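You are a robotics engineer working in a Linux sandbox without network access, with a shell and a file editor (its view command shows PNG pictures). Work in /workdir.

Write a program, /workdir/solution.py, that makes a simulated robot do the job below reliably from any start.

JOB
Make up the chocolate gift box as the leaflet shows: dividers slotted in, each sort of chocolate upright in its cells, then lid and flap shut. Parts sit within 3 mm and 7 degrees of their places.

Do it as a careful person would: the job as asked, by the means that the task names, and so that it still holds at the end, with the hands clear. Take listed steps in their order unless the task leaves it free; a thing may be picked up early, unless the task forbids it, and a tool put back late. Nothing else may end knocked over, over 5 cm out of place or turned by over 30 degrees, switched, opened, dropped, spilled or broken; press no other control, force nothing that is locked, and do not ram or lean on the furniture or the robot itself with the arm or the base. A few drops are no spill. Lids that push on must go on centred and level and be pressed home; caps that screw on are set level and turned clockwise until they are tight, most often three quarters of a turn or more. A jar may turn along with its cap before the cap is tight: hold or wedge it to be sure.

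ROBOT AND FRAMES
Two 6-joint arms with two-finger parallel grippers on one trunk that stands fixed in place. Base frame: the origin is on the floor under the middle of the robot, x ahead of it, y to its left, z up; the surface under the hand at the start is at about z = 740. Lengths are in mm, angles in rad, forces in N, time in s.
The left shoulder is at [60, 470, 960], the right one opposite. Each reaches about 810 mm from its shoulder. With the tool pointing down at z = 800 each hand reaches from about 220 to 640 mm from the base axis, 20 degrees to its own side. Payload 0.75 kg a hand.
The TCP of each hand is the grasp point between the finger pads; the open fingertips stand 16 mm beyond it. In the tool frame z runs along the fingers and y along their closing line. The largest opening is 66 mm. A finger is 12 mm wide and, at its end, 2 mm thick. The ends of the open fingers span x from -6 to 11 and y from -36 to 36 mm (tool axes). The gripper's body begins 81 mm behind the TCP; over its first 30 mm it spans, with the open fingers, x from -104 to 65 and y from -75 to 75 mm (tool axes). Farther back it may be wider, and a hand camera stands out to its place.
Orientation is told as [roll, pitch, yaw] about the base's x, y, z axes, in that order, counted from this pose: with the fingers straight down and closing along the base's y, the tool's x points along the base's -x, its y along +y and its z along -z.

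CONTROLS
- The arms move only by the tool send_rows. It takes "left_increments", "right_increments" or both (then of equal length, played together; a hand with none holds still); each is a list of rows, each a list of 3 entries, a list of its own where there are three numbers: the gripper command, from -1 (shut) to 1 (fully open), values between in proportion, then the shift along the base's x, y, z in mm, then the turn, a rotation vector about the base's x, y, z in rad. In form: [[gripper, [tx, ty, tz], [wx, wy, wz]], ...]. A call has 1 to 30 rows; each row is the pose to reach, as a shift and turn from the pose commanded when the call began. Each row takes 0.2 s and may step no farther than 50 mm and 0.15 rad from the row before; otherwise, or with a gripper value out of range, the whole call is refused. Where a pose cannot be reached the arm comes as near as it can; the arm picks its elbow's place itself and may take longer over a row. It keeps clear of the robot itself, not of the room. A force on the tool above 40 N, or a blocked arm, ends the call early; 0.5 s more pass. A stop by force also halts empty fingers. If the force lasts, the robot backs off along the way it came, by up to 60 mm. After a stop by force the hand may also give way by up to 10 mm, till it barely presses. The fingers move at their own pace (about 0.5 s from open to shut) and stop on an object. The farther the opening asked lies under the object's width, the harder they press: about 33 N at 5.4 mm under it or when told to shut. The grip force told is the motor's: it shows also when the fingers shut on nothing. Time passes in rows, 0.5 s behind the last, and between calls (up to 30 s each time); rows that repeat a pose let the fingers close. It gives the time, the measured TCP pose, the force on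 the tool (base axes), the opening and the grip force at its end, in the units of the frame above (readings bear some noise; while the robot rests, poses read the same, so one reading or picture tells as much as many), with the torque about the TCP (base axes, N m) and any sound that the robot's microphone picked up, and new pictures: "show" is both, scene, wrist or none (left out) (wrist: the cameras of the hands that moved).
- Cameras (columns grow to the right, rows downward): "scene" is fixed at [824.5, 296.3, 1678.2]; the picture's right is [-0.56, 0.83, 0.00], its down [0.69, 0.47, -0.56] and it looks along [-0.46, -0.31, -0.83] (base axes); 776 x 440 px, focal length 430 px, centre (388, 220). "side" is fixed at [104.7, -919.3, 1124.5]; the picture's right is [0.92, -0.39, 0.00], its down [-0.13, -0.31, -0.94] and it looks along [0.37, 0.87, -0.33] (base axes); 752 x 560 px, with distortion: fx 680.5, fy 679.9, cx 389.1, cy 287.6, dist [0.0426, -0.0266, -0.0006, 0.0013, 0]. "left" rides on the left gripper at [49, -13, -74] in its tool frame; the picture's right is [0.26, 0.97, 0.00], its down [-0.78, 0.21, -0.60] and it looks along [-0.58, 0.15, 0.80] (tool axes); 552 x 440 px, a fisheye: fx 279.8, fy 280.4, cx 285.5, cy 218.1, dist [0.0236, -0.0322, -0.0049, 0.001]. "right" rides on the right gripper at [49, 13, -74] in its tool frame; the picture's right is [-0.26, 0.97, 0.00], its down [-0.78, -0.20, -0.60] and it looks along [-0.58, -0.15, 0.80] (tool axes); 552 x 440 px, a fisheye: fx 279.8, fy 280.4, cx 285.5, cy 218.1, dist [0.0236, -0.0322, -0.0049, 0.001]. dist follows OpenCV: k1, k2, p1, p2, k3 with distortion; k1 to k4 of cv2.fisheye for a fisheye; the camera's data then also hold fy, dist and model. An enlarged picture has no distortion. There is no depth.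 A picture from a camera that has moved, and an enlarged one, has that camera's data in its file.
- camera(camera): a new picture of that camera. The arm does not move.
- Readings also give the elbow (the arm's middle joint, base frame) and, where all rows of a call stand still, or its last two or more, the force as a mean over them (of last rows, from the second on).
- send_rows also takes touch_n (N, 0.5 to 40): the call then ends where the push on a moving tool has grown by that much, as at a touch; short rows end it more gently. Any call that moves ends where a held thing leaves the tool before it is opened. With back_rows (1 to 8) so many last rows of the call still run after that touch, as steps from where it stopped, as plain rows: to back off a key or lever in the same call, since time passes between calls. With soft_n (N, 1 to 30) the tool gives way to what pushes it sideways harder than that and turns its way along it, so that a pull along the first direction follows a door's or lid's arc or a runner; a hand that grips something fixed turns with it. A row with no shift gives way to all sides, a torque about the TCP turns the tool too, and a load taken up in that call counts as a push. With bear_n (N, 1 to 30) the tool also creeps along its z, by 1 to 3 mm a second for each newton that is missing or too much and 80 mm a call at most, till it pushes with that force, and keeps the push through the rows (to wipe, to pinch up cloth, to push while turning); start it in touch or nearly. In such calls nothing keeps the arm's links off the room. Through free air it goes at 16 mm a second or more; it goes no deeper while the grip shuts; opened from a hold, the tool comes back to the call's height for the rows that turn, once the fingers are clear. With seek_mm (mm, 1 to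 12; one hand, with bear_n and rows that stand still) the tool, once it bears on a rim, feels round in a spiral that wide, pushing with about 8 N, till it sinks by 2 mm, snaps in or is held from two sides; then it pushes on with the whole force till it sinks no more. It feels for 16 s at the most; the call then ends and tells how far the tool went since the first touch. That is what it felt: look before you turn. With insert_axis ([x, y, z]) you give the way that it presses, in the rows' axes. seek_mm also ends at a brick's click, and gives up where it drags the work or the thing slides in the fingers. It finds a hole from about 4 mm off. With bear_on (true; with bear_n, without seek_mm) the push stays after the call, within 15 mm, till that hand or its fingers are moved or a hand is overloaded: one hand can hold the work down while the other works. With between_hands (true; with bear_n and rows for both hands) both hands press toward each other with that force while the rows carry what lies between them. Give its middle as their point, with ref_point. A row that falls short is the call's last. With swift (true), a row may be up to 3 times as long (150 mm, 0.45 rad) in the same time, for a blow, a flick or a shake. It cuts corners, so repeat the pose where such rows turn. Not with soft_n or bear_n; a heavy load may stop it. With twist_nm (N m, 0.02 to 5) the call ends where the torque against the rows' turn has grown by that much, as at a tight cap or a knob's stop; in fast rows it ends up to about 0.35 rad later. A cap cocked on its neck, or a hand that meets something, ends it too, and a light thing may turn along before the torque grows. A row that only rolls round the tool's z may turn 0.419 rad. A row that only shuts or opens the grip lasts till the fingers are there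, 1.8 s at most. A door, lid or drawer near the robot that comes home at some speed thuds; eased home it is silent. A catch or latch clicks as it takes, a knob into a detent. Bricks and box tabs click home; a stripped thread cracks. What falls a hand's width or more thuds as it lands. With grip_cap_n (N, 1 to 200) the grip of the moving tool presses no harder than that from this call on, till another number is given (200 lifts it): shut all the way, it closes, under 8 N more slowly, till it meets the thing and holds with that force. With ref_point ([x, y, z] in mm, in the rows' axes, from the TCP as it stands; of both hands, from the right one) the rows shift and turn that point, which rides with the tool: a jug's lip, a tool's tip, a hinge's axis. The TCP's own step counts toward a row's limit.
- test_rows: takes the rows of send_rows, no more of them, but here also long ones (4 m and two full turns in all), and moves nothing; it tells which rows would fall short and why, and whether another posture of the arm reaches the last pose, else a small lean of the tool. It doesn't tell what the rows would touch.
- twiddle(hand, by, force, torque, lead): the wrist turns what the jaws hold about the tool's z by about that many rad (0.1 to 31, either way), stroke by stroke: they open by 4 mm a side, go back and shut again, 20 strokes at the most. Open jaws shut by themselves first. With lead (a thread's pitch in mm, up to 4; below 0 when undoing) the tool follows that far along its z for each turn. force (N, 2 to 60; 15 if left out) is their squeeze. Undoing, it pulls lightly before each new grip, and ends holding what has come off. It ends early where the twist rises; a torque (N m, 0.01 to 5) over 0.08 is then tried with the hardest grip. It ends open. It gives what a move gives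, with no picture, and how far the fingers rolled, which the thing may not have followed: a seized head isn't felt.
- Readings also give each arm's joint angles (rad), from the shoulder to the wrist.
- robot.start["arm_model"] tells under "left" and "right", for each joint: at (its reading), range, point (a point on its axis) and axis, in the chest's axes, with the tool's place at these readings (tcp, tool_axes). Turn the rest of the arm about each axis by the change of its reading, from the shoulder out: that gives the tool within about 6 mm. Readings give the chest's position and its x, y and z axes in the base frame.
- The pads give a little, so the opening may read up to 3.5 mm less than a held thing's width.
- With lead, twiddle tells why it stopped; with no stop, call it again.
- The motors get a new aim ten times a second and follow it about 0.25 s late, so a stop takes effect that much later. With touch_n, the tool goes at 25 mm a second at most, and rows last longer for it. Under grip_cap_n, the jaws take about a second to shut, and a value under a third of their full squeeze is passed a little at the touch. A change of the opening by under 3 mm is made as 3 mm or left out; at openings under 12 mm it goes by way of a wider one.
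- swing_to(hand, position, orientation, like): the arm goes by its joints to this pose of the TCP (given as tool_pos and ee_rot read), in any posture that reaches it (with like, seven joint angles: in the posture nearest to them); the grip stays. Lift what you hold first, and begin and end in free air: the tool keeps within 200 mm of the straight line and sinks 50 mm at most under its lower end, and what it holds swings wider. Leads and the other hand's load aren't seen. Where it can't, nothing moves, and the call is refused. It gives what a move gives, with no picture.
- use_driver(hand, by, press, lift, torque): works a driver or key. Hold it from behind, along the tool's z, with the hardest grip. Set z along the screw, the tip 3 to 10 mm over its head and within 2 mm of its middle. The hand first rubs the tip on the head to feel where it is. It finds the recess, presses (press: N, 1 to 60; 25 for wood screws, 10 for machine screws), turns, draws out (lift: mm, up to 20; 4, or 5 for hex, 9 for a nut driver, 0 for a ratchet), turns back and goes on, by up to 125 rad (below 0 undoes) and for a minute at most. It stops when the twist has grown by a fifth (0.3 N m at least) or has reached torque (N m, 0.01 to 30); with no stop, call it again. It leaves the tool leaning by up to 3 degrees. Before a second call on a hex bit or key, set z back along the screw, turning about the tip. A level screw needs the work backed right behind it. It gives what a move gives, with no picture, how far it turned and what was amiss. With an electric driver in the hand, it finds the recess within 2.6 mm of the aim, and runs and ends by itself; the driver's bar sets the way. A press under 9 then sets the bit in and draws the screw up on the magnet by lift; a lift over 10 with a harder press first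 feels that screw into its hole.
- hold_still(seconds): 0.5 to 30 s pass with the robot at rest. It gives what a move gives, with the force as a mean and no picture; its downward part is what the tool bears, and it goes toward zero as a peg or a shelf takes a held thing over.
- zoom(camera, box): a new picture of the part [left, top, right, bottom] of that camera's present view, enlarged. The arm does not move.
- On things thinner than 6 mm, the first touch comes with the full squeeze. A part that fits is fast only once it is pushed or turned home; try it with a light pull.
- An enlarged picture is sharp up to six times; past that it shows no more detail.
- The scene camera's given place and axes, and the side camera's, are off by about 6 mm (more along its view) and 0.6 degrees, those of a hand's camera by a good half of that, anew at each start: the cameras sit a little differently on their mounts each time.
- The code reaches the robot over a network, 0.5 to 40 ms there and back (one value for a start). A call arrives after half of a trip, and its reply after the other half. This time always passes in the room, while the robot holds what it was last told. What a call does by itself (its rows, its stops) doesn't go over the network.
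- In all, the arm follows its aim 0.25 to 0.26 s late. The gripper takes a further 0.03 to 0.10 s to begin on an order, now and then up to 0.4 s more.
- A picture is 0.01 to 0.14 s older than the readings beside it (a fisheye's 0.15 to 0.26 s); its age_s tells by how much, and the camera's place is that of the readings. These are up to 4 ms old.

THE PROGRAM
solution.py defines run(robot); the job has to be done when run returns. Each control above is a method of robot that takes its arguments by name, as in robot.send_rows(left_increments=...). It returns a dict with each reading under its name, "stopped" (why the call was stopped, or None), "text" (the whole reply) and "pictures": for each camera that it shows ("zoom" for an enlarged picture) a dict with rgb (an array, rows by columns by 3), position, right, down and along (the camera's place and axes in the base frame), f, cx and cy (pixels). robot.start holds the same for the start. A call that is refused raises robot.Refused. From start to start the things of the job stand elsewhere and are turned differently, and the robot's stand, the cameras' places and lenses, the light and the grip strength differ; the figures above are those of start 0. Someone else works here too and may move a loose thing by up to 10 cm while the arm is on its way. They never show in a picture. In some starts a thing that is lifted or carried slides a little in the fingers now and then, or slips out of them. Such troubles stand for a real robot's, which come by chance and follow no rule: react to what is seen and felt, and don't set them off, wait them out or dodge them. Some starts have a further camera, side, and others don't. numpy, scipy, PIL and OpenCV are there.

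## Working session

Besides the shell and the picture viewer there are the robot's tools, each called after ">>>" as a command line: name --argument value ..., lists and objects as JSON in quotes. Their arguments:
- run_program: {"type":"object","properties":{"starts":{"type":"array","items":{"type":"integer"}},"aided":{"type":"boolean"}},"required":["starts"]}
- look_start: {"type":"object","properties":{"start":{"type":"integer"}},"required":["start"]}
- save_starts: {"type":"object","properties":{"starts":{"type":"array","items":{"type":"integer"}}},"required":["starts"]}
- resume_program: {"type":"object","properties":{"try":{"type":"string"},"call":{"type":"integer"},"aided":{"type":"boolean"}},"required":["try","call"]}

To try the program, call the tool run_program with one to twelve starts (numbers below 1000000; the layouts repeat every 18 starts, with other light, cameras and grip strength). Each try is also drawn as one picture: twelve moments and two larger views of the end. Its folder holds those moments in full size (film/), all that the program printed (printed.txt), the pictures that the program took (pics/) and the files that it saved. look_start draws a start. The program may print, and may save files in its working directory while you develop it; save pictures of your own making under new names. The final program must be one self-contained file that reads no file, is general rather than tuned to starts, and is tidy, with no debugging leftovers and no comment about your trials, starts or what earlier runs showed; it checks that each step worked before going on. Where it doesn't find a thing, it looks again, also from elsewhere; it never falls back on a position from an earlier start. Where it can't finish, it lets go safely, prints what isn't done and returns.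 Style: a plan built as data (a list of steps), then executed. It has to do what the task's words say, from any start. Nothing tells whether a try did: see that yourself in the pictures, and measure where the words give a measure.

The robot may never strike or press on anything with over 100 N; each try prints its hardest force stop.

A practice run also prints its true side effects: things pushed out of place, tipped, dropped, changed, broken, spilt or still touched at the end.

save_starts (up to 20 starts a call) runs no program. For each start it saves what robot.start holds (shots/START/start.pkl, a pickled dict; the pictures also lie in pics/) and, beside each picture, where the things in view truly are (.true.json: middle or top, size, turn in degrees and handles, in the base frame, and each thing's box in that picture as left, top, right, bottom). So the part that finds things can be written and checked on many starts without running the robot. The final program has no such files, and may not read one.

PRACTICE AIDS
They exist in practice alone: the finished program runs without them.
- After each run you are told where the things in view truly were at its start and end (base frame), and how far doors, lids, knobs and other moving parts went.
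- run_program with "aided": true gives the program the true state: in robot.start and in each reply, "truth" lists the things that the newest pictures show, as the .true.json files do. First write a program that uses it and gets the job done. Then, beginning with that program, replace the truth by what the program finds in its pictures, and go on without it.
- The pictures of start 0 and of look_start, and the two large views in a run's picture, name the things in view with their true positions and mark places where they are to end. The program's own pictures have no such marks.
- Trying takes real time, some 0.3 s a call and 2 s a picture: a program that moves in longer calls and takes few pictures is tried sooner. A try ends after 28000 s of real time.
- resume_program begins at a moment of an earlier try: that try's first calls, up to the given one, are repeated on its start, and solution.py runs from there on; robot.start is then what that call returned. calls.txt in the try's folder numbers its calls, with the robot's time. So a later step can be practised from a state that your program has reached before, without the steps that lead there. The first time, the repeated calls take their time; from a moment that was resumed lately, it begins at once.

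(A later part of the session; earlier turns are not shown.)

```bash
cd /workdir && cat src/d_solids.py src/f_hand.py src/g_bench.py
```

```text
# ------------------------------------------------------------------ the box and its dividers

BLUE, PLAIN, GOLD = 1, 0, -1


@dataclass
class Solid:
    """Blocks (low and high corner), the tone of their faces along x, y and z, and points on edges."""
    blocks: np.ndarray
    tones: np.ndarray
    points: np.ndarray
    directions: np.ndarray

    def cast(self, pose, rays):
        """Distance along each camera ray, and the tone that it meets."""
        eye, rays = inv(pose)[:3, 3], rays @ pose[:3, :3]
        crossings = (self.blocks - eye)[None] / np.where(abs(rays) < 1e-9, 1e-9, rays)[:, None, None]
        entries = crossings.min(2)
        near, far = entries.max(2), crossings.max(2).min(2)
        near = np.where((far >= near) & (near > 0), near, np.inf)
        rows, block = np.arange(len(rays)), near.argmin(1)
        tone = self.tones[block, entries[rows, block].argmax(1)]
        return near[rows, block], np.where(np.isfinite(near[rows, block]), tone, PLAIN)


def solid(blocks, tones, outlines, spacing=4.0):
    points, directions = [], []
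    for outline in outlines:
        for a, b in zip(np.array(outline, float), np.array(outline[1:], float)):
            count = max(2, int(norm(b - a) / spacing))
            points += [a + (b - a) * (k + 1) / (count + 1) for k in range(count)]
            directions += [unit(b - a)] * count
    return Solid(np.array(blocks, float), np.array([np.broadcast_to(tone, 3) for tone in tones]),
                 np.array(points), np.array(directions))


def ring(x, y, wide, low, high):
    """The four blocks of a rectangular frame."""
    return [[[-x, -y, low], [x, wide - y, high]], [[-x, y - wide, low], [x, y, high]],
            [[-x, -y, low], [wide - x, y, high]], [[x - wide, -y, low], [x, y, high]]]


def loop(x, y, z):
    return [[x, y, z], [x, -y, z], [-x, -y, z], [-x, y, z], [x, y, z]]


# The box's frame: origin on the table, x along its length, y toward the hinge.
HALF_X, HALF_Y, RIM, WALL, LINER_TOP, FLOOR, PITCH = 87.0, 66.65, 34.6, 3.0, 25.8, 3.8, 40.8
BOX = solid(ring(HALF_X, HALF_Y, WALL, 0, RIM) + ring(HALF_X - WALL, HALF_Y - WALL, 3.2, 0, LINER_TOP)
            + [[[WALL - HALF_X, WALL - HALF_Y, 0], [HALF_X - WALL, HALF_Y - WALL, FLOOR]]],
            [BLUE] * 4 + [PLAIN] * 5,
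            [loop(HALF_X, HALF_Y, RIM)[:4], loop(HALF_X, HALF_Y, 0), loop(HALF_X - WALL, HALF_Y - WALL, RIM),
             loop(HALF_X - WALL, HALF_Y - WALL, LINER_TOP)]
            + [[[x, y, 0], [x, y, RIM]] for x, y, _ in loop(HALF_X, HALF_Y, 0)[:4]])
LID = solid(ring(HALF_X, HALF_Y, 9.0, 0, 3.4), [(PLAIN, PLAIN, BLUE)] * 4,
            [loop(x, y, z) for x, y in ((HALF_X, HALF_Y), (HALF_X - 9, HALF_Y - 9)) for z in (0, 3.4)], 8.0)
FLAP = solid([[[-86, -31, 0], [86, 0, 2.5]]], [BLUE],
             [[[-86, 0, z], [-86, -31, z], [86, -31, z], [86, 0, z]] for z in (0, 2.5)], 8.0)
LID_OPEN, FLAP_SHUT = 2.09, np.pi / 2


def lid_pose(angle):
    return nudge([0, HALF_Y, RIM + 0.4, -angle, 0, 0]) @ flat(0, -HALF_Y, 0)


def flap_pose(lid_angle, angle):
    return lid_pose(lid_angle) @ nudge([0, -HALF_Y, 1.5, angle, 0, 0])


def solid_edges(view, model, pose, reach, beside=()):
    """Finds a solid's visible edges between different tones; beside lists other (solid, pose) pairs.

    Within a short reach any change of colour counts: that is more exact, and gold looks pale at a glancing angle.
    """
    def cast(rays):
        distances, tones = np.transpose([other.cast(where, rays) for other, where in ((model, pose), *beside)],
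                                        (1, 0, 2))
        return distances.min(0).clip(0, 1e4), tones[distances.argmin(0), np.arange(len(rays))]

    seen = carry(pose, model.points)
    pixels = view.pixel(seen)
    normals = unit(view.pixel(carry(pose, model.points + 0.1 * model.directions)) - pixels)[:, ::-1] * [1, -1]
    keep = np.flatnonzero((seen[:, 2] > 15) & view.clear(pixels))
    keep = keep[cast(seen[keep])[0] > 1 - 0.4 / seen[keep, 2]]
    points, pixels, normals = model.points[keep], pixels[keep], normals[keep]
    jump, step = np.subtract(cast(view.ray(pixels + 1.2 * normals)), cast(view.ray(pixels - 1.2 * normals)))
    shown, image = step != 0, view.gilt if GOLD in model.tones else view.tone
    if reach <= FINE_REACH:
        shown, image = shown | (abs(jump) > 4) & (GOLD in model.tones), view.colour
    return find_edges(view, image, points[shown], pixels[shown],
                      (normals * np.where(step < 0, -1, 1)[:, None])[shown], reach, 0.09)


def divider_solid(half, notches, notches_up):
    """A divider, with its origin in the middle of its lower edge and x along it."""
    mouth, back = (DIVIDER_HIGH, 0.0) if notches_up else (0.0, DIVIDER_HIGH)
    middle = DIVIDER_HIGH / 2
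    ends = [-half] + [x + side * 1.6 for x in notches for side in (-1, 1)] + [half]
    teeth = list(zip(ends[::2], ends[1::2]))
    blocks = [np.sort([[a, -SKIN, z], [b, SKIN, middle]], 0)
              for a, b, z in [(-half, half, back)] + [(a, b, mouth) for a, b in teeth]]
    profile = [(x, z) for a, b in teeth for x, z in ((a, middle), (a, mouth), (b, mouth), (b, middle))]
    profile = [(-half, back)] + profile[1:-1] + [(half, back), (-half, back)]
    return solid(blocks, [(PLAIN, GOLD, PLAIN)] * len(blocks),
                 [[[x, y, z] for x, z in profile] for y in (-SKIN, SKIN)], 3.5)


DIVIDER_HIGH, SKIN = 22.0, 1.35         # height, and half the thickness
DIVIDER_HALF = {"long": 83.5, "short": 63.1}
DIVIDERS = {"long": divider_solid(DIVIDER_HALF["long"], (-PITCH, 0, PITCH), True),
            "short": divider_solid(DIVIDER_HALF["short"], (-PITCH / 2, PITCH / 2), False)}
SLOTS = ([("long", flat(0, y * PITCH, FLOOR)) for y in (0.5, -0.5)]
         + [("short", flat(x * PITCH, 0, FLOOR, np.pi / 2)) for x in (1, 0, -1)])
# The leaflet's pattern, seen from above with the hinge at the top.
PATTERN = [["foil", "star", "nut", "star"],
           ["nut", "foil", "foil", "nut"],
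           ["star", "nut", "star", "foil"]]
CELLS = [(sort, np.array([(column - 1.5) * 41, (1 - row) * 41, FLOOR]))
         for row, sorts in enumerate(PATTERN) for column, sort in enumerate(sorts)]


def all_edges(view, parts, reach, count=None):
    """Edges of the first so many (solid, pose) pairs, where the others don't cover them."""
    return [solid_edges(view, model, pose, reach, parts[:k] + parts[k + 1:])
            for k, (model, pose) in enumerate(parts[:count])]


def share_agreeing(found, poses):
    return sum(edges.agreeing(pose) for edges, pose in zip(found, poses)) / max(sum(e.expected for e in found), 40)


def box_guesses(view, around, within):
    """The likeliest poses of the open box, from the picture's blue parts."""
    blue = ((view.tone > 0.33) & (view.hidden == 0)).astype(np.uint8)
    scale = view.focal / max(view.pose[2, 3] - TABLE, 150)
    near = np.exp(-0.5 * (cv2.distanceTransform(1 - blue, cv2.DIST_L2, 3) / (7 * scale)) ** 2)
    likely = np.where(view.hidden > 0, 0.35, near).astype(np.float32)
    likely[[0, -1]] = likely[:, [0, -1]] = 0.25
    unlikely = cv2.GaussianBlur(blue.astype(np.float32), (0, 0), 3 * scale)
    rim = solid([], [], [loop(HALF_X - 2, HALF_Y - 2, RIM - 3)], 20).points
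    flap = [[x, -16, 0] for x in range(-75, 76, 25)]
    painted = np.vstack([rim, carry(lid_pose(LID_OPEN), rim * [1, 1, 0]), carry(flap_pose(LID_OPEN, 0), flap)])
    middle = np.array([[x, y, 0] for x in (-50, -17, 17, 50) for y in (-30, 0, 30)])
    bare = np.vstack([middle + 25 * UP, carry(lid_pose(LID_OPEN), middle),
                      solid([], [], [loop(HALF_X + 22, HALF_Y + 22, 15)[:4]], 45).points])
    steps = np.arange(-within, within + 1, 9.0)
    places = np.array([[around[0] + x, around[1] + y, TABLE] for x, y in product(steps, steps)])
    best = []
    for yaw in np.radians(np.arange(0, 360, 6)):
        score = sum(weight * sample(image, view.spot(places[:, None] + points @ about(2, yaw).T)).mean(1)
                    for weight, image, points in ((1, likely, painted), (-0.8, unlikely, bare)))
        best.append((score.max(), flat(*places[score.argmax()], yaw)))
    scores = np.array([score for score, _ in best])
    peaks = np.flatnonzero(scores >= ndimage.maximum_filter1d(scores, 7, mode="wrap"))
    return [best[k][1] for k in sorted(peaks, key=lambda k: -scores[k])[:3]]


# ------------------------------------------------------------------ hands

TIP = 16.0
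# A finger's cross sections: z, then its span along x, then its span outward from the opening.
FINGER = np.array([[TIP, -5, 5, 0, 1.7], [-4, -12.1, 8.7, 2, 11.3], [-22, -17, 15, 3.5, 20],
                   [-42, -23, 21, 5, 32], [-80, -23, 21, 5, 30]])
# The rest of the gripper as balls (centre, radius): rail, camera, rear block, housing.
BODY = np.array([[x, y, -96, 16] for x in (-10, 10) for y in range(-62, 63, 31)]
                + [[58, -13, -86, 20], [58, 13, -86, 20], [35, 0, -105, 22], [-48, 0, -112, 22]]
                + [[x, y, z, 18] for x, z in ((-82, -112), (-108, -128), (-92, -145)) for y in (-9, 9)]
                + [[0, 0, z, 42] for z in (-140, -175, -210)], float)
BODY_BLOCKS = np.array([[[-24, -75, -115], [24, 75, -80]], [[20, -28, -115], [76, 28, -70]],
                        [[-126, -26, -160], [-30, 26, -95]], [[-42, -42, -260], [42, 42, -115]]], float)
CLEAR_VIEW = unit([-0.12, 0, 1])        # the middle of what the camera sees past the fingers


def finger_corners(side, opening, sections):
    return np.array([[x, side * (opening / 2 + y), z] for z, x0, x1, y0, y1 in sections
                     for x in (x0, x1) for y in (y0, y1)])


def block_corners(block):
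    return np.array(list(product(*block.T)))


@lru_cache(64)
def finger_balls(opening):
    """The fingers as points on the outer edges of their ends, and as balls farther back."""
    balls = []
    for side, z in product((-1, 1), (*range(16, 1, -1), -1, -6, -13, -22, -36, -52)):
        x0, x1, y0, y1 = (np.interp(-z, -FINGER[:, 0], column) for column in FINGER.T[1:])
        radius = (y1 - y0) / 2 * (z < 0)
        balls += [[x, side * (opening / 2 + y1 - radius), z, radius]
                  for x in np.linspace(x0 + 0.7 * radius, x1 - 0.7 * radius, 3 if z < 0 or z % 3 == 1 else 2)]
    return np.array(balls)


def balls_along(lines, radius, spacing):
    points = solid([], [], lines, spacing).points
    return np.c_[np.vstack([points, *lines]), np.full(len(points) + sum(map(len, lines)), radius)]


def camera_pose(picture):
    u, _, v = np.linalg.svd(np.stack([picture[axis] for axis in ("right", "down", "along")], 1))
    return frame(u @ v, picture["position"])


class Hand(Arm):
    """An arm with its gripper and camera."""

    def __init__(self, robot, name):
        super().__init__(robot, name)
        picture = robot.start["pictures"][name]
        self.lens = inv(self.read) @ camera_pose(picture)           # the camera in the tool
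        self.fisheye = picture["f"], np.array([picture["cx"], picture["cy"]]), picture["rgb"].shape[1::-1]
        self.tint = np.zeros(2)                                     # the table's colour in this camera
        self.take(None)

    def take(self, thing, pose=None, balls=np.zeros((0, 4))):
        """Notes what the hand holds, its pose in the tool, and its shape as balls."""
        self.held, self.hold, self.held_balls = thing, pose, balls

    def balls(self, opening=None):
        load = [] if self.held is None else [np.c_[carry(self.hold, self.held_balls[:, :3]), self.held_balls[:, 3]]]
        return np.vstack([finger_balls(self.width if opening is None else opening), BODY, *load])

    def shapes(self):
        """The gripper as convex pieces, in the tool's frame."""
        return ([finger_corners(side, self.width, FINGER[k:k + 2]) for side in (-1, 1) for k in range(len(FINGER) - 1)]
                + [block_corners(block) for block in BODY_BLOCKS])

    def look(self, points):
        """An enlarged picture that holds as much of these points as the camera sees."""
        seen = carry(inv(self.pose @ self.lens), points)
        window = np.clip(seen[:, :2] / np.maximum(seen[:, 2:], 1), [-1.05, -1.3], [1.05, 0.75])
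        corners = np.array(list(product(*np.transpose([window.min(0) - 0.03, window.max(0) + 0.03]))))
        focal, centre, size = self.fisheye
        far = np.maximum(norm(corners, axis=1, keepdims=True), 1e-6)
        corners = (corners / far * np.arctan(far) * focal + centre).reshape(2, 2, 2)
        low, high = [corners[0, :, 0].max(), corners[:, 0, 1].max()], [corners[1, :, 0].min(), corners[:, 1, 1].min()]
        half = np.maximum(np.subtract(high, low) / 2, 30)
        middle = np.clip(np.add(low, high) / 2, half, size - half)
        reply = self.robot.zoom(camera=self.name, box=np.r_[middle - half, middle + half].round().tolist())
        view = View(reply["pictures"]["zoom"], self.pose @ self.lens, self.tint)
        for shape in self.shapes()[:9]:
            view.hide(carry(inv(self.lens), shape))
        view.hidden = cv2.dilate(view.hidden, np.ones((5, 5), np.uint8))
        return view

    def find_lens(self):
        """Measures where the camera sits, from the outline of the open fingertips."""
        view = self.look(carry(self.pose, [[x, y, 10] for x in (-25, 25) for y in (-60, 60)]))

        def find(poses, reach):
            tips = [outline(view, poses[0], finger_corners(side, self.width, FINGER[:2])) for side in (-1, 1)]
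            points, pixels, normals = map(np.vstack, zip(*tips))
            free = points[:, 2] > FINGER[1, 0] + 0.01
            return [find_edges(view, view.light, points[free], pixels[free], normals[free], reach, 0.06)]

        def place(x):
            return [inv(shifted(self.lens, x))]

        shift, _, found = fit(place, find, [5, 5, 5], [40, 30] + narrowing(25))
        if share_agreeing(found, place(shift)) < 0.6:
            raise Trouble(f"the {self.name} fingertips don't stand out in the picture")
        self.lens = shifted(self.lens, shift)

    def find_tint(self, view):
        """Measures the table's colour: it is the bluest thing around, the box apart."""
        x, y, _ = np.moveaxis(view.plan(TABLE), -1, 0)
        around = (x > 220) & (x < 560) & (abs(y) < 400) & (view.hidden == 0) & (view.tone < 0.25) & (view.light > 0.55)
        bluest = around & (view.tone > np.percentile(view.tone[around], 70))
        self.tint = self.tint + np.median(view.chroma[bluest], 0)


# ------------------------------------------------------------------ what is known of the table

BOARD_TOP = TABLE + 15
PLINTH = np.array([[-200, -700, TABLE], [200, 700, 836]])       # the robot's own base
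LEAFLET_FOOT = 540.0


@dataclass(eq=False)
class Divider:
    kind: str
    pose: np.ndarray


@dataclass
class Bench:
    box: np.ndarray = None
    lid: float = LID_OPEN
    flap: float = 0.0
    seated: list = field(default_factory=list)          # numbers of the slots that hold a divider
    dividers: list = field(default_factory=list)        # those not in the box yet
    chocolates: list = field(default_factory=list)      # those not in their cells yet
    packed: dict = field(default_factory=dict)          # cell -> chocolate, posed in the box's frame
    boards: list = field(default_factory=list)          # tray and rack: (pose, half sizes)
    misses: list = field(default_factory=list)          # places where picking a chocolate failed

    def misses_near(self, point):
        return sum(norm((point - miss)[:2]) < 22 for miss in self.misses)

    def parts(self):
        """The box with its dividers, then lid and flap, in the box's frame."""
        return ([(BOX, np.eye(4))] + [(DIVIDERS[SLOTS[k][0]], SLOTS[k][1]) for k in self.seated]
                + [(LID, lid_pose(self.lid)), (FLAP, flap_pose(self.lid, self.flap))])

    def placed_chocolates(self):
        """Each chocolate with its pose in the base frame."""
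        return ([(each, each.pose) for each in self.chocolates]
                + [(each, self.box @ each.pose) for each in self.packed.values()])

    def covers(self, box, eye, point):
        """The corners of those parts of the box, and of chocolates in it, that may hide a point from an eye."""
        shapes = []
        for model, pose in self.parts()[:-2]:
            ends = carry(inv(box @ pose), [eye, point])
            shapes += [carry(box @ pose, block_corners(block + [[-0.4], [0.4]])) for block in model.blocks
                       if not ((ends < block[0] - 8).all(0) | (ends > block[1] + 6).all(0)).any()]
        return shapes + [carry(box @ each.pose, chocolate_hull(each.sort)) for each in self.packed.values()
                         if norm(carry(box, each.middle) - eye) < norm(point - eye)
                         and norm(carry(box, each.middle) - point) > 15]

    def supports(self, point, doubt=0.0):
        """The heights of what may lie under a point that is known only so well: table, board or box."""
        tops = self.boards + [(shifted(self.box, FLOOR * UP), np.array([HALF_X, HALF_Y]))]
        outside = [(abs(carry(inv(pose), point)[:2]) - halves).max() for pose, halves in tops]
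        return ([pose[2, 3] for (pose, _), far in zip(tops, outside) if far < doubt]
                + [TABLE] * int(min(outside) >= -doubt))

    def lid_blocks(self, angle):
        return [(self.box @ lid_pose(angle), np.array([[-HALF_X, -HALF_Y, 0], [HALF_X, HALF_Y, 4]]), False),
                (self.box @ flap_pose(angle, self.flap), FLAP.blocks[0], False)]

    def obstacles(self, without=()):
        """Blocks and cylinders: (pose, low and high corner, whether round)."""
        found = [(np.eye(4), PLINTH, False)]
        found += [(pose, np.array([[-x, -y, -15], [x, y, 0]]), False) for pose, (x, y) in self.boards]
        found += [(pose, np.array([[-RADIUS, -RADIUS, 0], [RADIUS, RADIUS, HEIGHT[each.sort]]]), True)
                  for each, pose in self.placed_chocolates() if each not in without]
        dividers = [(each.kind, each.pose) for each in self.dividers if each not in without]
        if self.box is None:
            found.append((np.eye(4), np.array([[200, -300, TABLE], [700, 450, TABLE + 195]]), False))
        elif "box" not in without:
            dividers += [(SLOTS[k][0], self.box @ SLOTS[k][1]) for k in self.seated]
            found += [(self.box, block, False) for block in BOX.blocks if "walls" not in without]
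            if "lid" not in without:
                found += self.lid_blocks(self.lid)
        return found + [(pose, np.array([[-DIVIDER_HALF[kind], -SKIN, 0], [DIVIDER_HALF[kind], SKIN, DIVIDER_HIGH]]), False)
                        for kind, pose in dividers]


def distances(obstacles, points, horizon=70.0):
    """The signed distance from each point to the nearest obstacle, up to the horizon."""
    nearest = np.full(len(points), horizon)
    for pose, block, is_round in obstacles:
        corners = carry(pose, block_corners(block))
        near = np.flatnonzero(((points > corners.min(0) - horizon) & (points < corners.max(0) + horizon)).all(1))
        local, half = abs(carry(inv(pose), points[near]) - block.mean(0)), np.ptp(block, axis=0) / 2
        over = np.stack([norm(local[:, :2], axis=1), local[:, 2]], 1) - half[1:] if is_round else local - half
        nearest[near] = np.minimum(nearest[near], norm(np.maximum(over, 0), axis=1) + np.minimum(over.max(1), 0))
    return nearest


def clearance(obstacles, poses, balls, table=TABLE, foot=None):
    """For each tool pose, how far the balls stay from obstacles, table and leaflet."""
    centres = carry(poses, balls[:, :3])
    gaps = distances(obstacles, centres.reshape(-1, 3)).reshape(centres.shape[:2])
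    foot = np.maximum(LEAFLET_FOOT, poses[:, :1, 3] + 35 if foot is None else foot)
    leaflet = 0.87 * (foot + 0.55 * (centres[..., 2] - TABLE) - centres[..., 0])
    return (np.minimum(np.minimum(gaps, leaflet), centres[..., 2] - table) - balls[:, 3]).min(1)
```

```bash
cd /workdir && cat src/h_worker.py src/i_survey.py src/j_box.py
```

```text
# ------------------------------------------------------------------ moving and looking

LOOKING_TURNS = np.array([tool_turn(yaw, pitch) for yaw in np.radians(np.arange(0, 360, 15))
                          for pitch in np.arange(-1.0, 1.01, 0.1)])


class Worker:
    """Both hands, and what they know of the table."""

    def __init__(self, robot):
        self.left, self.right = self.hands = Hand(robot, "left"), Hand(robot, "right")
        self.bench = Bench()

    def other(self, hand):
        return self.right if hand is self.left else self.left

    def obstacles(self, hand, without=()):
        other = self.other(hand)
        wide = other.width / 2 + 32
        blocks = [] if "hand" in without else [*BODY_BLOCKS, np.array([[-23, -wide, -80], [21, wide, TIP]])]
        return self.bench.obstacles(without) + [(other.pose, block, False) for block in blocks]

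    def rate(self, hand, poses, balls, without=(), least=2.0, ample=12.0):
        """The cost of tool poses: low with room for the joints and the gripper, endless without."""
        cost = np.full(len(poses), np.inf)
        q = hand.joints_for(poses)
        slack = np.minimum(q - JOINT_LOW, JOINT_HIGH - q)
        able = np.flatnonzero(slack.min(1) > 0)
        if len(able):
            gap = clearance(self.obstacles(hand, without), poses[able], balls)
            tight = np.maximum(1 - slack[able] / [0.2, 0.15, 0.4, 0.2, 0.2, 0.2], 0) ** 2
            cramped = np.maximum((ample - gap) / (ample - least), 0) ** 2
            cost[able] = np.where(gap >= least, 2 * tight.sum(1) + 3 * cramped + 0.1 * abs(q[able, 5]), np.inf)
        return cost

    def raised(self, hand, pose, height):
        """Joints for a pose lifted to a height, and drawn in as far as the arm's reach asks."""
        pose = shifted(pose, UP * max(height - pose[2, 3], 0))
        wrist = pose[:3, 3] - HAND * pose[:3, 2] - hand.shoulder
        excess = max(norm(wrist[:2]) - np.sqrt(575 ** 2 - wrist[2] ** 2), 0)
        return np.clip(hand.joints_for(shifted(pose, -excess * unit(wrist * [1, 1, 0]))), JOINT_LOW, JOINT_HIGH)

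    def routes(self, hand, goal):
        """Ways to a goal as joint paths: plain ones first, the shortest ahead, then ones by chance places."""
        def path_through(stops):
            path = [hand.joints]
            for stop in stops + [hand.joints_for(goal)]:
                a, count = path[-1], int(np.ceil(abs((stop - path[-1]) * [23, 23, 19, 10.5, 10.5, 8.4]).max() - 0.01))
                path += [a + (stop - a) * k / count for k in range(1, count + 1)]

        start, front = hand.pose, frame(tool_turn(-0.7 * hand.side), [270, 230 * hand.side, 0])
        plain = [path_through([])]
        for height in (815, 850, 900, 960, 1010):
            first, middle, last = (self.raised(hand, pose, max(height, 850 * (pose is front))) for pose in (start, front, goal))
            middle[5] = (first[5] + last[5]) / 2
            plain += [path_through([first, last]), path_through([first, middle, last])]
        yield from sorted(plain, key=len)
        chance = np.random.default_rng(0)
        for _ in range(120):
            ends = [shifted(pose, chance.normal([0, 0, 35], [40, 40, 15])) for pose in (start, goal)]
            heights = 0, chance.uniform(820, 1000)
            yield path_through([self.raised(hand, ends[k], heights[level]) for k, level in ((0, 0), (0, 1), (1, 1), (1, 0))])

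    def travel(self, hand, goal, without=(), margin=14.0):
        """Takes the first way that keeps clear of everything known, or else the clearest."""
        obstacles, balls = self.obstacles(hand, without), hand.balls()
        if hand.adrift and clearance(obstacles, hand.pose[None], balls)[0] > 10:
            hand.anchor()
        best, least = None, np.inf
        for tried, path in enumerate(self.routes(hand, goal)):
            if least < 2 or least < 6 and tried > 10:
                break
            fine = np.vstack([path[:1]] + [a + (b - a) * [[1 / 3], [2 / 3], [1]] for a, b in zip(path, path[1:])])
            poses = hand.pose_at(fine)
            gaps = clearance(obstacles, poses, balls)
            run = np.r_[0, np.cumsum(norm(np.diff(poses[:, :3, 3], axis=0), axis=1))]
            short = (np.minimum(margin, np.minimum(gaps[0] + run / 8, gaps[-1] + (run[-1] - run) / 8)) - gaps).max()
            if short < least:
                best, least = path, short
        if least > margin - 4:
            raise Trouble(f"the {hand.name} hand has no clear way")
        if len(best) > 1:
            hand.follow(best[1:])

    def backed_off(self, hand, pose, distance):
        """A pose drawn back along the fingers, or straight up where the arm can't do that."""
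        back = pose @ flat(0, 0, -distance)
        return back if hand.slack(back) > -0.02 else hand.pose_at(self.raised(hand, pose, pose[2, 3] + distance))

    def let_go(self, hand, opening, lift):
        hand.grip(opening, rows=5)
        hand.take(None)
        hand.move(shifted(hand.pose, 14 * UP), shifted(hand.pose, lift * UP), step=8)

    def park(self, hand):
        goal = frame(tool_turn(0.1 * hand.side), [300, 480 * hand.side, 940])
        if norm((hand.pose - goal)[:3, 3]) > 60:
            self.travel(hand, goal)

    def viewpoint(self, hand, point, distance, slant=0.0, azimuth=None, roll=0.0):
        """A tool pose that sees a point past the fingers, as near to the wanted direction as can be."""
        if azimuth is None:
            azimuth = np.arctan2(*(point - hand.shoulder)[1::-1])
        wanted = about(2, azimuth) @ about(1, -slant) @ -UP
        turns = np.tile(LOOKING_TURNS, (3, 1, 1))
        ranges = np.repeat([distance, distance * 1.2, distance * 1.5], len(LOOKING_TURNS))
        sights = turns @ CLEAR_VIEW
        poses = frame(turns, point - sights * ranges[:, None] - turns @ hand.lens[:3, 3])
        cost = (6 * np.arccos(np.clip(sights @ wanted, -1, 1)) + 3 * (ranges / distance - 1)
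                + 0.8 * abs(wrap(hand.joints_for(poses)[:, 5] - roll)))
        cost[hand.slack(poses) <= 0] = np.inf
        few = np.argsort(cost)[:150]
        cost = cost[few] + self.rate(hand, poses[few], hand.balls(), least=12, ample=30)
        if not np.isfinite(cost.min()):
            raise Trouble(f"the {hand.name} hand finds no place to look from")
        return poses[few[cost.argmin()]]

    def look(self, hand, points):
        view = hand.look(points)
        other = self.other(hand)
        for shape in other.shapes():
            middle = shape.mean(0)
            view.hide(carry(inv(view.pose) @ other.pose, shape + 4 * np.sign(shape - middle)))
        return view

    def look_down(self, hand, point, radius, distance, **direction):
        self.travel(hand, self.viewpoint(hand, np.array(point, float), distance, **direction))
        return self.look(hand, point + block_corners(np.array([[-radius, -radius, 0], [radius, radius, 0]])))

    # -------------------------------------------------------------- seeing the box

    def look_at_box(self, hand):
        reach = np.array([[-HALF_X - 14, -HALF_Y - 14, 0], [HALF_X + 14, HALF_Y + 14, RIM + 25]])
        return self.look(hand, carry(self.bench.box, block_corners(reach)))

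    def fit_box(self, view, guess, off):
        """The box's pose as this picture shows it, and the share of its edges that agree."""
        start = inv(view.pose) @ guess
        parts = self.bench.parts()
        view = view.without([carry(guess @ each.pose, chocolate_hull(each.sort, 1.5)) for each in self.bench.packed.values()]
                            + [carry(hand.pose @ hand.hold, chocolate_hull(hand.held.sort, 2))
                               for hand in self.hands if isinstance(hand.held, Chocolate)])
        rigid = len(parts) - 2 * (self.bench.lid > 0)

        def place(x):
            box = start @ nudge(x)
            return [box @ pose for _, pose in parts]

        def find(poses, reach):
            return all_edges(view, [(model, pose) for (model, _), pose in zip(parts, poses)], reach, rigid)

        x, _, found = fit(place, find, [off] * 3 + [off / 200] * 3, narrowing(off * view.focal / start[2, 3].clip(80)))
        dbg('      box', [(e.agreeing(p), e.expected) for e, p in zip(found, place(x))], x * [1, 1, 1, 57, 57, 57]) if BOXLOG else 0
        walls = share_agreeing(found[:1], place(x)) if self.bench.lid else 1
        return guess @ nudge(x), min(walls + 0.15, share_agreeing(found, place(x)))

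    def search_box(self, view, around, within):
        fits = [self.fit_box(view, guess, 14) for guess in box_guesses(view, around, within)]
        return next((pose for pose, share in fits if share > 0.6), None)

    def see_box(self, view, off=6.0, guess=None):
        """The box's pose as the arm that took this picture has to aim for it."""
        guess = self.bench.box if guess is None else guess
        box, share = self.fit_box(view, guess, off)
        if share < 0.6:
            box, share = self.fit_box(view, guess, 3 * off)
        if share < 0.6:
            raise Trouble("the box isn't where it was")
        self.bench.box = levelled(box)
        return box

    def find_box(self):
        for hand, point in ((self.left, (420, 80)), (self.right, (400, 0)), (self.left, (330, 200)),
                            (self.right, (350, -150)), (self.left, (520, 150))):
            self.park(self.other(hand))
            view = self.look_down(hand, (*point, TABLE), 280, 320, slant=0.25)
            box = self.search_box(view, point, 200)
            if box is not None:
                self.bench.box = levelled(box)
                return
        raise Trouble("the box is nowhere to be seen")

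    # -------------------------------------------------------------- calibration

    def measure_fingers(self):
        for hand in self.hands:
            hand.anchor()
        for hand in self.hands:
            for x in (380, 450, 320):
                self.travel(hand, frame(tool_turn(0, -0.1), [x, 380 * hand.side, 980]))
                try:
                    hand.find_lens()
                    break
                except Trouble as trouble:
                    print(trouble)
            else:
                raise Trouble(f"the {hand.name} camera's place can't be measured")

    def calibrate(self):
        """Finds each joint's offset from views of the box in several postures."""
        sightings = []
        for hand in self.hands:
            self.park(self.other(hand))
            for slant, roll, distance in ((0.3, 0, 300), (0.1, 1.5, 240), (0.8, 0, 280), (0.2, -1.5, 240)):
                self.travel(hand, self.viewpoint(hand, self.bench.box[:3, 3], distance, slant, roll=roll))
                view = self.look(hand, self.bench.box[:3, 3] + block_corners(np.outer([-1, 1], [150, 150, 0])))
                if roll == 0 and slant < 0.5:
                    hand.find_tint(view)
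                box, share = self.fit_box(view, self.bench.box, 14)
                box = box if share > 0.6 else self.search_box(view, self.bench.box[:3, 3], 110)
                if box is not None:
                    sightings.append((hand, hand.joints, inv(hand.pose) @ box))
                    misses = self.fit_joints(sightings)
        if min(sum(seen is hand for seen, _, _ in sightings) for hand in self.hands) < 2 or misses.max() > 6:
            raise Trouble("the views of the box don't agree")

    def fit_joints(self, sightings):
        def misses(x):
            box = inv(flat(x[0], x[1], TABLE, x[2]))
            bias = dict(zip(self.hands, x[3:].reshape(2, 6)))
            return np.array([six_of(box @ forward(hand.shoulder, joints + bias[hand]) @ seen) / ([1.5] * 3 + [0.008] * 3)
                             for hand, joints, seen in sightings])

        start = np.r_[self.bench.box[:2, 3], yaw_of(self.bench.box), self.left.bias, self.right.bias]
        x = least_squares(lambda x: np.r_[misses(x).ravel(), x[3:] / 0.025], start, x_scale="jac").x
        self.bench.box = flat(x[0], x[1], TABLE, x[2])
        self.left.bias, self.right.bias = x[3:].reshape(2, 6)
        return abs(misses(x))


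# ------------------------------------------------------------------ surveying the table

# Where to look: hand, point of the table, and slant from straight down.
SURVEY = [("right", 330, -130, 0.25), ("right", 560, -130, 0.6), ("right", 560, -370, 0.55), ("right", 330, -370, 0.3),
          ("left", 440, 370, 0.6), ("left", 580, 330, 0.7), ("left", 540, 130, 0.6), ("left", 320, 160, 0.3)]
RAIL = solid([[[-60, -7, 0], [60, 7, 5.5]]], [PLAIN], [])


def patches(views, test, height, cell=2.0):
    """The connected patches of a level plane, as arrays of points, where the best view of them passes a test."""
    x, y = np.meshgrid(np.arange(205, 800, cell), np.arange(-640, 680, cell))
    points = np.stack([x, y, np.full_like(x, height)], -1)
    marked, nearest = np.zeros(x.shape, bool), np.full(x.shape, 560.0)
    for view in views:
        seen = carry(inv(view.pose), points.reshape(-1, 3)).reshape(points.shape)
        pixels, far = view.pixel(seen), norm(seen, axis=-1) ** 1.5 / np.sqrt(view.pose[2, 3] - height)
        better = view.clear(pixels) & (seen[..., 2] > 50) & (far < nearest)
        marked[better], nearest[better] = sample(test(view).astype(np.float32), pixels)[better] > 0.5, far[better]
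    marked = ndimage.binary_opening(marked)
    labels, count = ndimage.label(ndimage.binary_dilation(marked, iterations=2))
    return [points[marked & (labels == label)] for label in range(1, count + 1)]


def rectangle(points, side, cell=2.0):
    """The pose and half sizes of the rectangle whose sides run along so much of a patch, or None."""
    def profiles(yaw):
        local = (points - points.mean(0)) @ about(2, yaw)
        return [np.histogram(local[:, axis], bins)[0] * cell / 2 for axis in (0, 1)]

    bins = np.arange(-400, 401, 2 * cell)
    yaw = max(np.radians(np.arange(0.5, 90, 1.0)),
              key=lambda yaw: sum(((profile[2:] - profile[:-2]) ** 2).sum() for profile in profiles(yaw)))
    filled = [np.flatnonzero(profile > side) for profile in profiles(yaw)]
    if min(map(len, filled)) == 0:
        return None
    low, high = np.transpose([bins[[where[0], where[-1] + 1]] for where in filled])
    return flat(*points.mean(0), yaw) @ flat(*(low + high) / 2, 0), (high - low) / 2


def find_boards(views):
    def is_wood(view):
        return (view.yellow > np.maximum(0.16, view.ruddy + 0.04)) & (abs(view.ruddy - 0.25) < 0.15) & (view.light > 0.45)

    wood = [patch for patch in patches(views, is_wood, BOARD_TOP) if len(patch) > 120]
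    halves = [[patch for patch in wood if side * (patch[:, 1].mean() - 100) > 0 and patch[:, 0].min() < 700]
              for side in (-1, 1)]
    boards = [rectangle(np.vstack(half), 90) for half in halves if half]
    return [board for board in boards if board is not None]


def fit_divider(view, divider, off):
    """A standing divider's pose as this picture shows it, and the share of its edges that agree."""
    start = inv(view.pose) @ divider.pose
    x, _, found = fit(lambda x: [start @ nudge(x)],
                      lambda poses, reach: [solid_edges(view, DIVIDERS[divider.kind], poses[0], reach, [(RAIL, poses[0])])],
                      [off, off, off, 0.02, 0.03, off / 120], narrowing(off * view.focal / start[2, 3].clip(80)))
    return divider.pose @ nudge(x), share_agreeing(found, [start @ nudge(x)])


def find_dividers(bench, view):
    """Standing dividers whose gold faces this picture shows."""
    dividers = []
    for patch in patches([view], lambda view: (view.yellow > 0.95) & (view.ruddy < 0.36), BOARD_TOP + 12):
        middle, sizes, angle = cv2.minAreaRect(patch[:, :2].astype(np.float32))
        kind = min(DIVIDER_HALF, key=lambda kind: abs(2 * DIVIDER_HALF[kind] - max(sizes)))
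        guess = flat(*middle, bench.supports(patch.mean(0))[0], np.radians(angle + 90 * (sizes[1] > sizes[0])))
        ends = carry(guess, [[side * (max(sizes) / 2 + 8), 0, 16] for side in (-1, 1)])
        if abs(2 * DIVIDER_HALF[kind] - max(sizes)) < 18 and len(patch) > 100 and view.clear(view.spot(ends)).all():
            pose, share = fit_divider(view, Divider(kind, guess), 6)
            if share > 0.45:
                dividers.append(Divider(kind, pose))
    return dividers


def find_chocolates(bench, views):
    """Loose chocolates, the surest first."""
    sightings = []
    for view in views:
        evidence = colour_evidence(view)
        for mark in chocolate_marks(view, evidence):
            places = [np.r_[view.ground(view.spot(mark), top + 14)[:2], top] for top in bench.supports(mark, 6)]
            score, each = match_chocolate(view, evidence, rest_guesses(places), 12)[0]
            sight = each.middle - view.pose[:3, 3]
            whole = view.clear(view.spot(carry(each.pose, chocolate_hull(each.sort)))).mean()
            around = sample(view.light, view.spot(lathed((25, 0)) + places[0]))
            if score > 0.2 and whole > 0.6 and np.median(around) > 0.45 and unit(sight)[2] < -0.5 and each.middle[0] > 200:
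                share = fit_chocolate(view, each, [3, 3, 3, 0.03, 0.03, 0.2])[1]
                sureness = min(score, 0.6) * share * whole * 0.1 ** bench.misses_near(each.middle)
                sightings += [(sureness * sight[2] ** 2 / norm(sight) ** 3, view, each)] * (share > 0.45)
    found = []
    for _, view, each in sorted(sightings, key=lambda sighting: -sighting[0]):
        if all(norm((each.middle - other.middle)[:2]) > (20 if view is seen_in else 26) for seen_in, other in found):
            found.append((view, each))
    return [each for _, each in found]


def survey(work, stops=SURVEY, offset=(0, 0)):
    """Looks over the table, and notes the boards, the dividers and the chocolates that are still loose."""
    bench, views, dividers = work.bench, [], []
    for name, x, y, slant in stops:
        hand = getattr(work, name)
        work.park(work.other(hand))
        hand.opening = OPEN
        view = work.look_down(hand, (x + offset[0], y + offset[1], TABLE), 180, 330, slant=slant, azimuth=0)
        view.hide(carry(inv(view.pose) @ bench.box, block_corners(np.array([[-93, -73, 0], [93, 73, RIM]]))))
        views.append(view)
    bench.boards = bench.boards or find_boards(views)
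    for view in views:
        dividers += [new for new in find_dividers(bench, view)
                     if all(norm(new.pose[:2, 3] - old.pose[:2, 3]) > 22 for old in dividers)]
    bench.dividers = dividers
    bench.chocolates = find_chocolates(bench, views)[:len(CELLS) - len(bench.packed)]


# ------------------------------------------------------------------ drawing the box near

def grip_pose(tips, yaw, lean=0.0):
    """The tool pose with its fingertips at a point."""
    return frame(tool_turn(yaw, lean), tips) @ flat(0, 0, -TIP)


BOX_BALLS = np.vstack([balls_along([loop(HALF_X - 5, HALF_Y - 5, 5)] + [[[-80, y, 5], [80, y, 5]] for y in (-32, 0, 32)], 5, 18),
                       balls_along([carry(lid_pose(LID_OPEN), loop(HALF_X, HALF_Y + 15, 0) - np.array([0, 15, 0]))], 5, 35)])
WALL_GRIPS = [grip_pose(tips, yaw + flip, lean)
              for tips, yaw in (([-83.7, 3, 20], np.pi / 2), ([83.7, 3, 20], np.pi / 2), ([12, -63.5, 20], 0))
              for flip in (0, np.pi) for lean in (0, -0.3, 0.3)]


def place_costs(work, places):
    """How badly each place suits the box: both arms have to reach it, with the lid on the far side."""
    def beyond(hand, points, reach):
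        return np.maximum(norm(carry(places, points)[..., :2] - hand.shoulder[:2], axis=-1).max(1) - reach, 0)

    corners = carry(places, loop(HALF_X, HALF_Y, 0))[..., 0].min(1)
    front = carry(places, [[0, -HALF_Y, 0]])[:, 0, 0]
    gap = clearance(work.bench.obstacles(["box"]), places, BOX_BALLS, table=0, foot=0)
    cost = ((beyond(work.right, [place for _, place in CELLS], 560) / 35) ** 2
            + (beyond(work.left, [pose[:3, 3] for _, pose in SLOTS], 550) / 20) ** 2
            + (wrap(np.arctan2(places[:, 1, 0], places[:, 0, 0]) + 1.1) / 0.5) ** 2
            + (np.maximum(275 - front, 0) / 15) ** 2 + 4 * (np.maximum(35 - gap, 0) / 25) ** 2)
    return np.where((gap > 9) & (corners > 222), cost, np.inf)


def box_path(work, hand, grip, goal):
    """Poses of the box on a clear way to the goal, for one grip; or None."""
    start = work.bench.box
    obstacles = work.obstacles(hand, ["box"])
    balls = np.vstack([BOX_BALLS, np.c_[carry(grip, BODY[:, :3]), BODY[:, 3]]])
    foot = carry(start, loop(HALF_X, HALF_Y, 0))[:, 0].max() + 25
    least = wrap(yaw_of(goal) - yaw_of(start))
    for swing, lift, lag in product((least, least - 2 * np.pi * np.sign(least)), (22, 38, 52), (1, 2, 0.5)):
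        steps = np.linspace(0, 1, int(max(abs(swing) / 0.06, norm(goal[:2, 3] - start[:2, 3]) / 9, 1)) + 2)
        places = start[:3, 3] + np.outer(steps ** max(1 / lag, 1), goal[:3, 3] - start[:3, 3]) + lift * UP
        path = frame(about(2, yaw_of(start) + swing * steps ** max(lag, 1)), places)
        if hand.slack(path @ grip).min() > 0 and abs(np.diff(hand.joints_for(path @ grip), axis=0)).max() < 0.6:
            gaps = clearance(obstacles, path[::2], balls, foot=foot)
            if (gaps > np.minimum(gaps[0] + 40 * steps[::2], 16) - 1).all():
                return path
    return None


def plan_carry(work):
    """The hand, grip and way that take the box to the best place within reach; None if it stands well."""
    start = work.bench.box
    places = np.array([flat(x, y, TABLE, yaw) for x in range(320, 441, 12) for y in range(-40, 161, 12)
                       for yaw in np.radians([*range(-100, -25, 10), *range(0, 240, 40)])])
    costs = place_costs(work, places)
    present = place_costs(work, start[None])[0]
    if present < costs.min() + 1.5:
        return None
    grips = [(work.rate(hand, (start @ grip)[None], hand.balls(26), ["walls", "hand"], least=5)[0]
              + 3 * abs(grip[1, 3] < -40) + 10 * (1 + grip[2, 2]), hand, grip) for hand in work.hands for grip in WALL_GRIPS]
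    options = []
    for cost, hand, grip in grips:
        if np.isfinite(cost):
            total = cost + np.where((hand.slack(places @ grip) > 0.04) & (costs < present - 1), 3 * costs, np.inf)
            options += [(total[k], hand, grip, places[k]) for k in np.argsort(total)[:12] if np.isfinite(total[k])]
    for _, hand, grip, goal in sorted(options, key=lambda option: option[0])[:80]:
        path = box_path(work, hand, grip, goal)
        if path is not None:
            return hand, grip, path
    if present > 12:
        raise Trouble("the box can't be brought within reach of both arms")
    return None


def carry_box(work, hand, grip, path):
    bench = work.bench
    work.park(work.other(hand))
    hand.grip(26)
    work.travel(hand, shifted(bench.box @ grip, 42 * UP))
    planned = bench.box
    box = work.see_box(work.look_at_box(hand))
    if norm(six_of(inv(planned) @ box) / [1, 1, 2, 1, 1, 0.01]) > 20:
        return
    hand.settle(shifted(box @ grip, 24 * UP), across=1.5, along=3, angle=0.03)
    hand.settle(box @ grip, across=1.5, along=1.5, angle=0.03, tries=3)
    hand.grip(0, cap=14, rows=7)
    hand.take("box", inv(grip))
    if not 4 < hand.width < 10:
        work.let_go(hand, 26, 42)
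        raise Trouble("the fingers missed the box's wall")
    rise = (box[2, 3] - TABLE) * UP
    hand.move(*shifted(path @ grip, rise), step=16, learn=False)
    bench.box = levelled(path[-1])
    hand.settle(shifted(bench.box @ grip, rise), across=2, along=1.5, angle=0.03, tries=3)
    work.let_go(hand, 22, 42)
    work.see_box(work.look_at_box(hand))


def draw_box_near(work):
    for _ in range(5):
        for hand in work.hands:
            work.park(hand)
        plan = plan_carry(work)
        if plan is None:
            return
        carry_box(work, *plan)
    raise Trouble("the box doesn't come to stand where both arms reach it")
```

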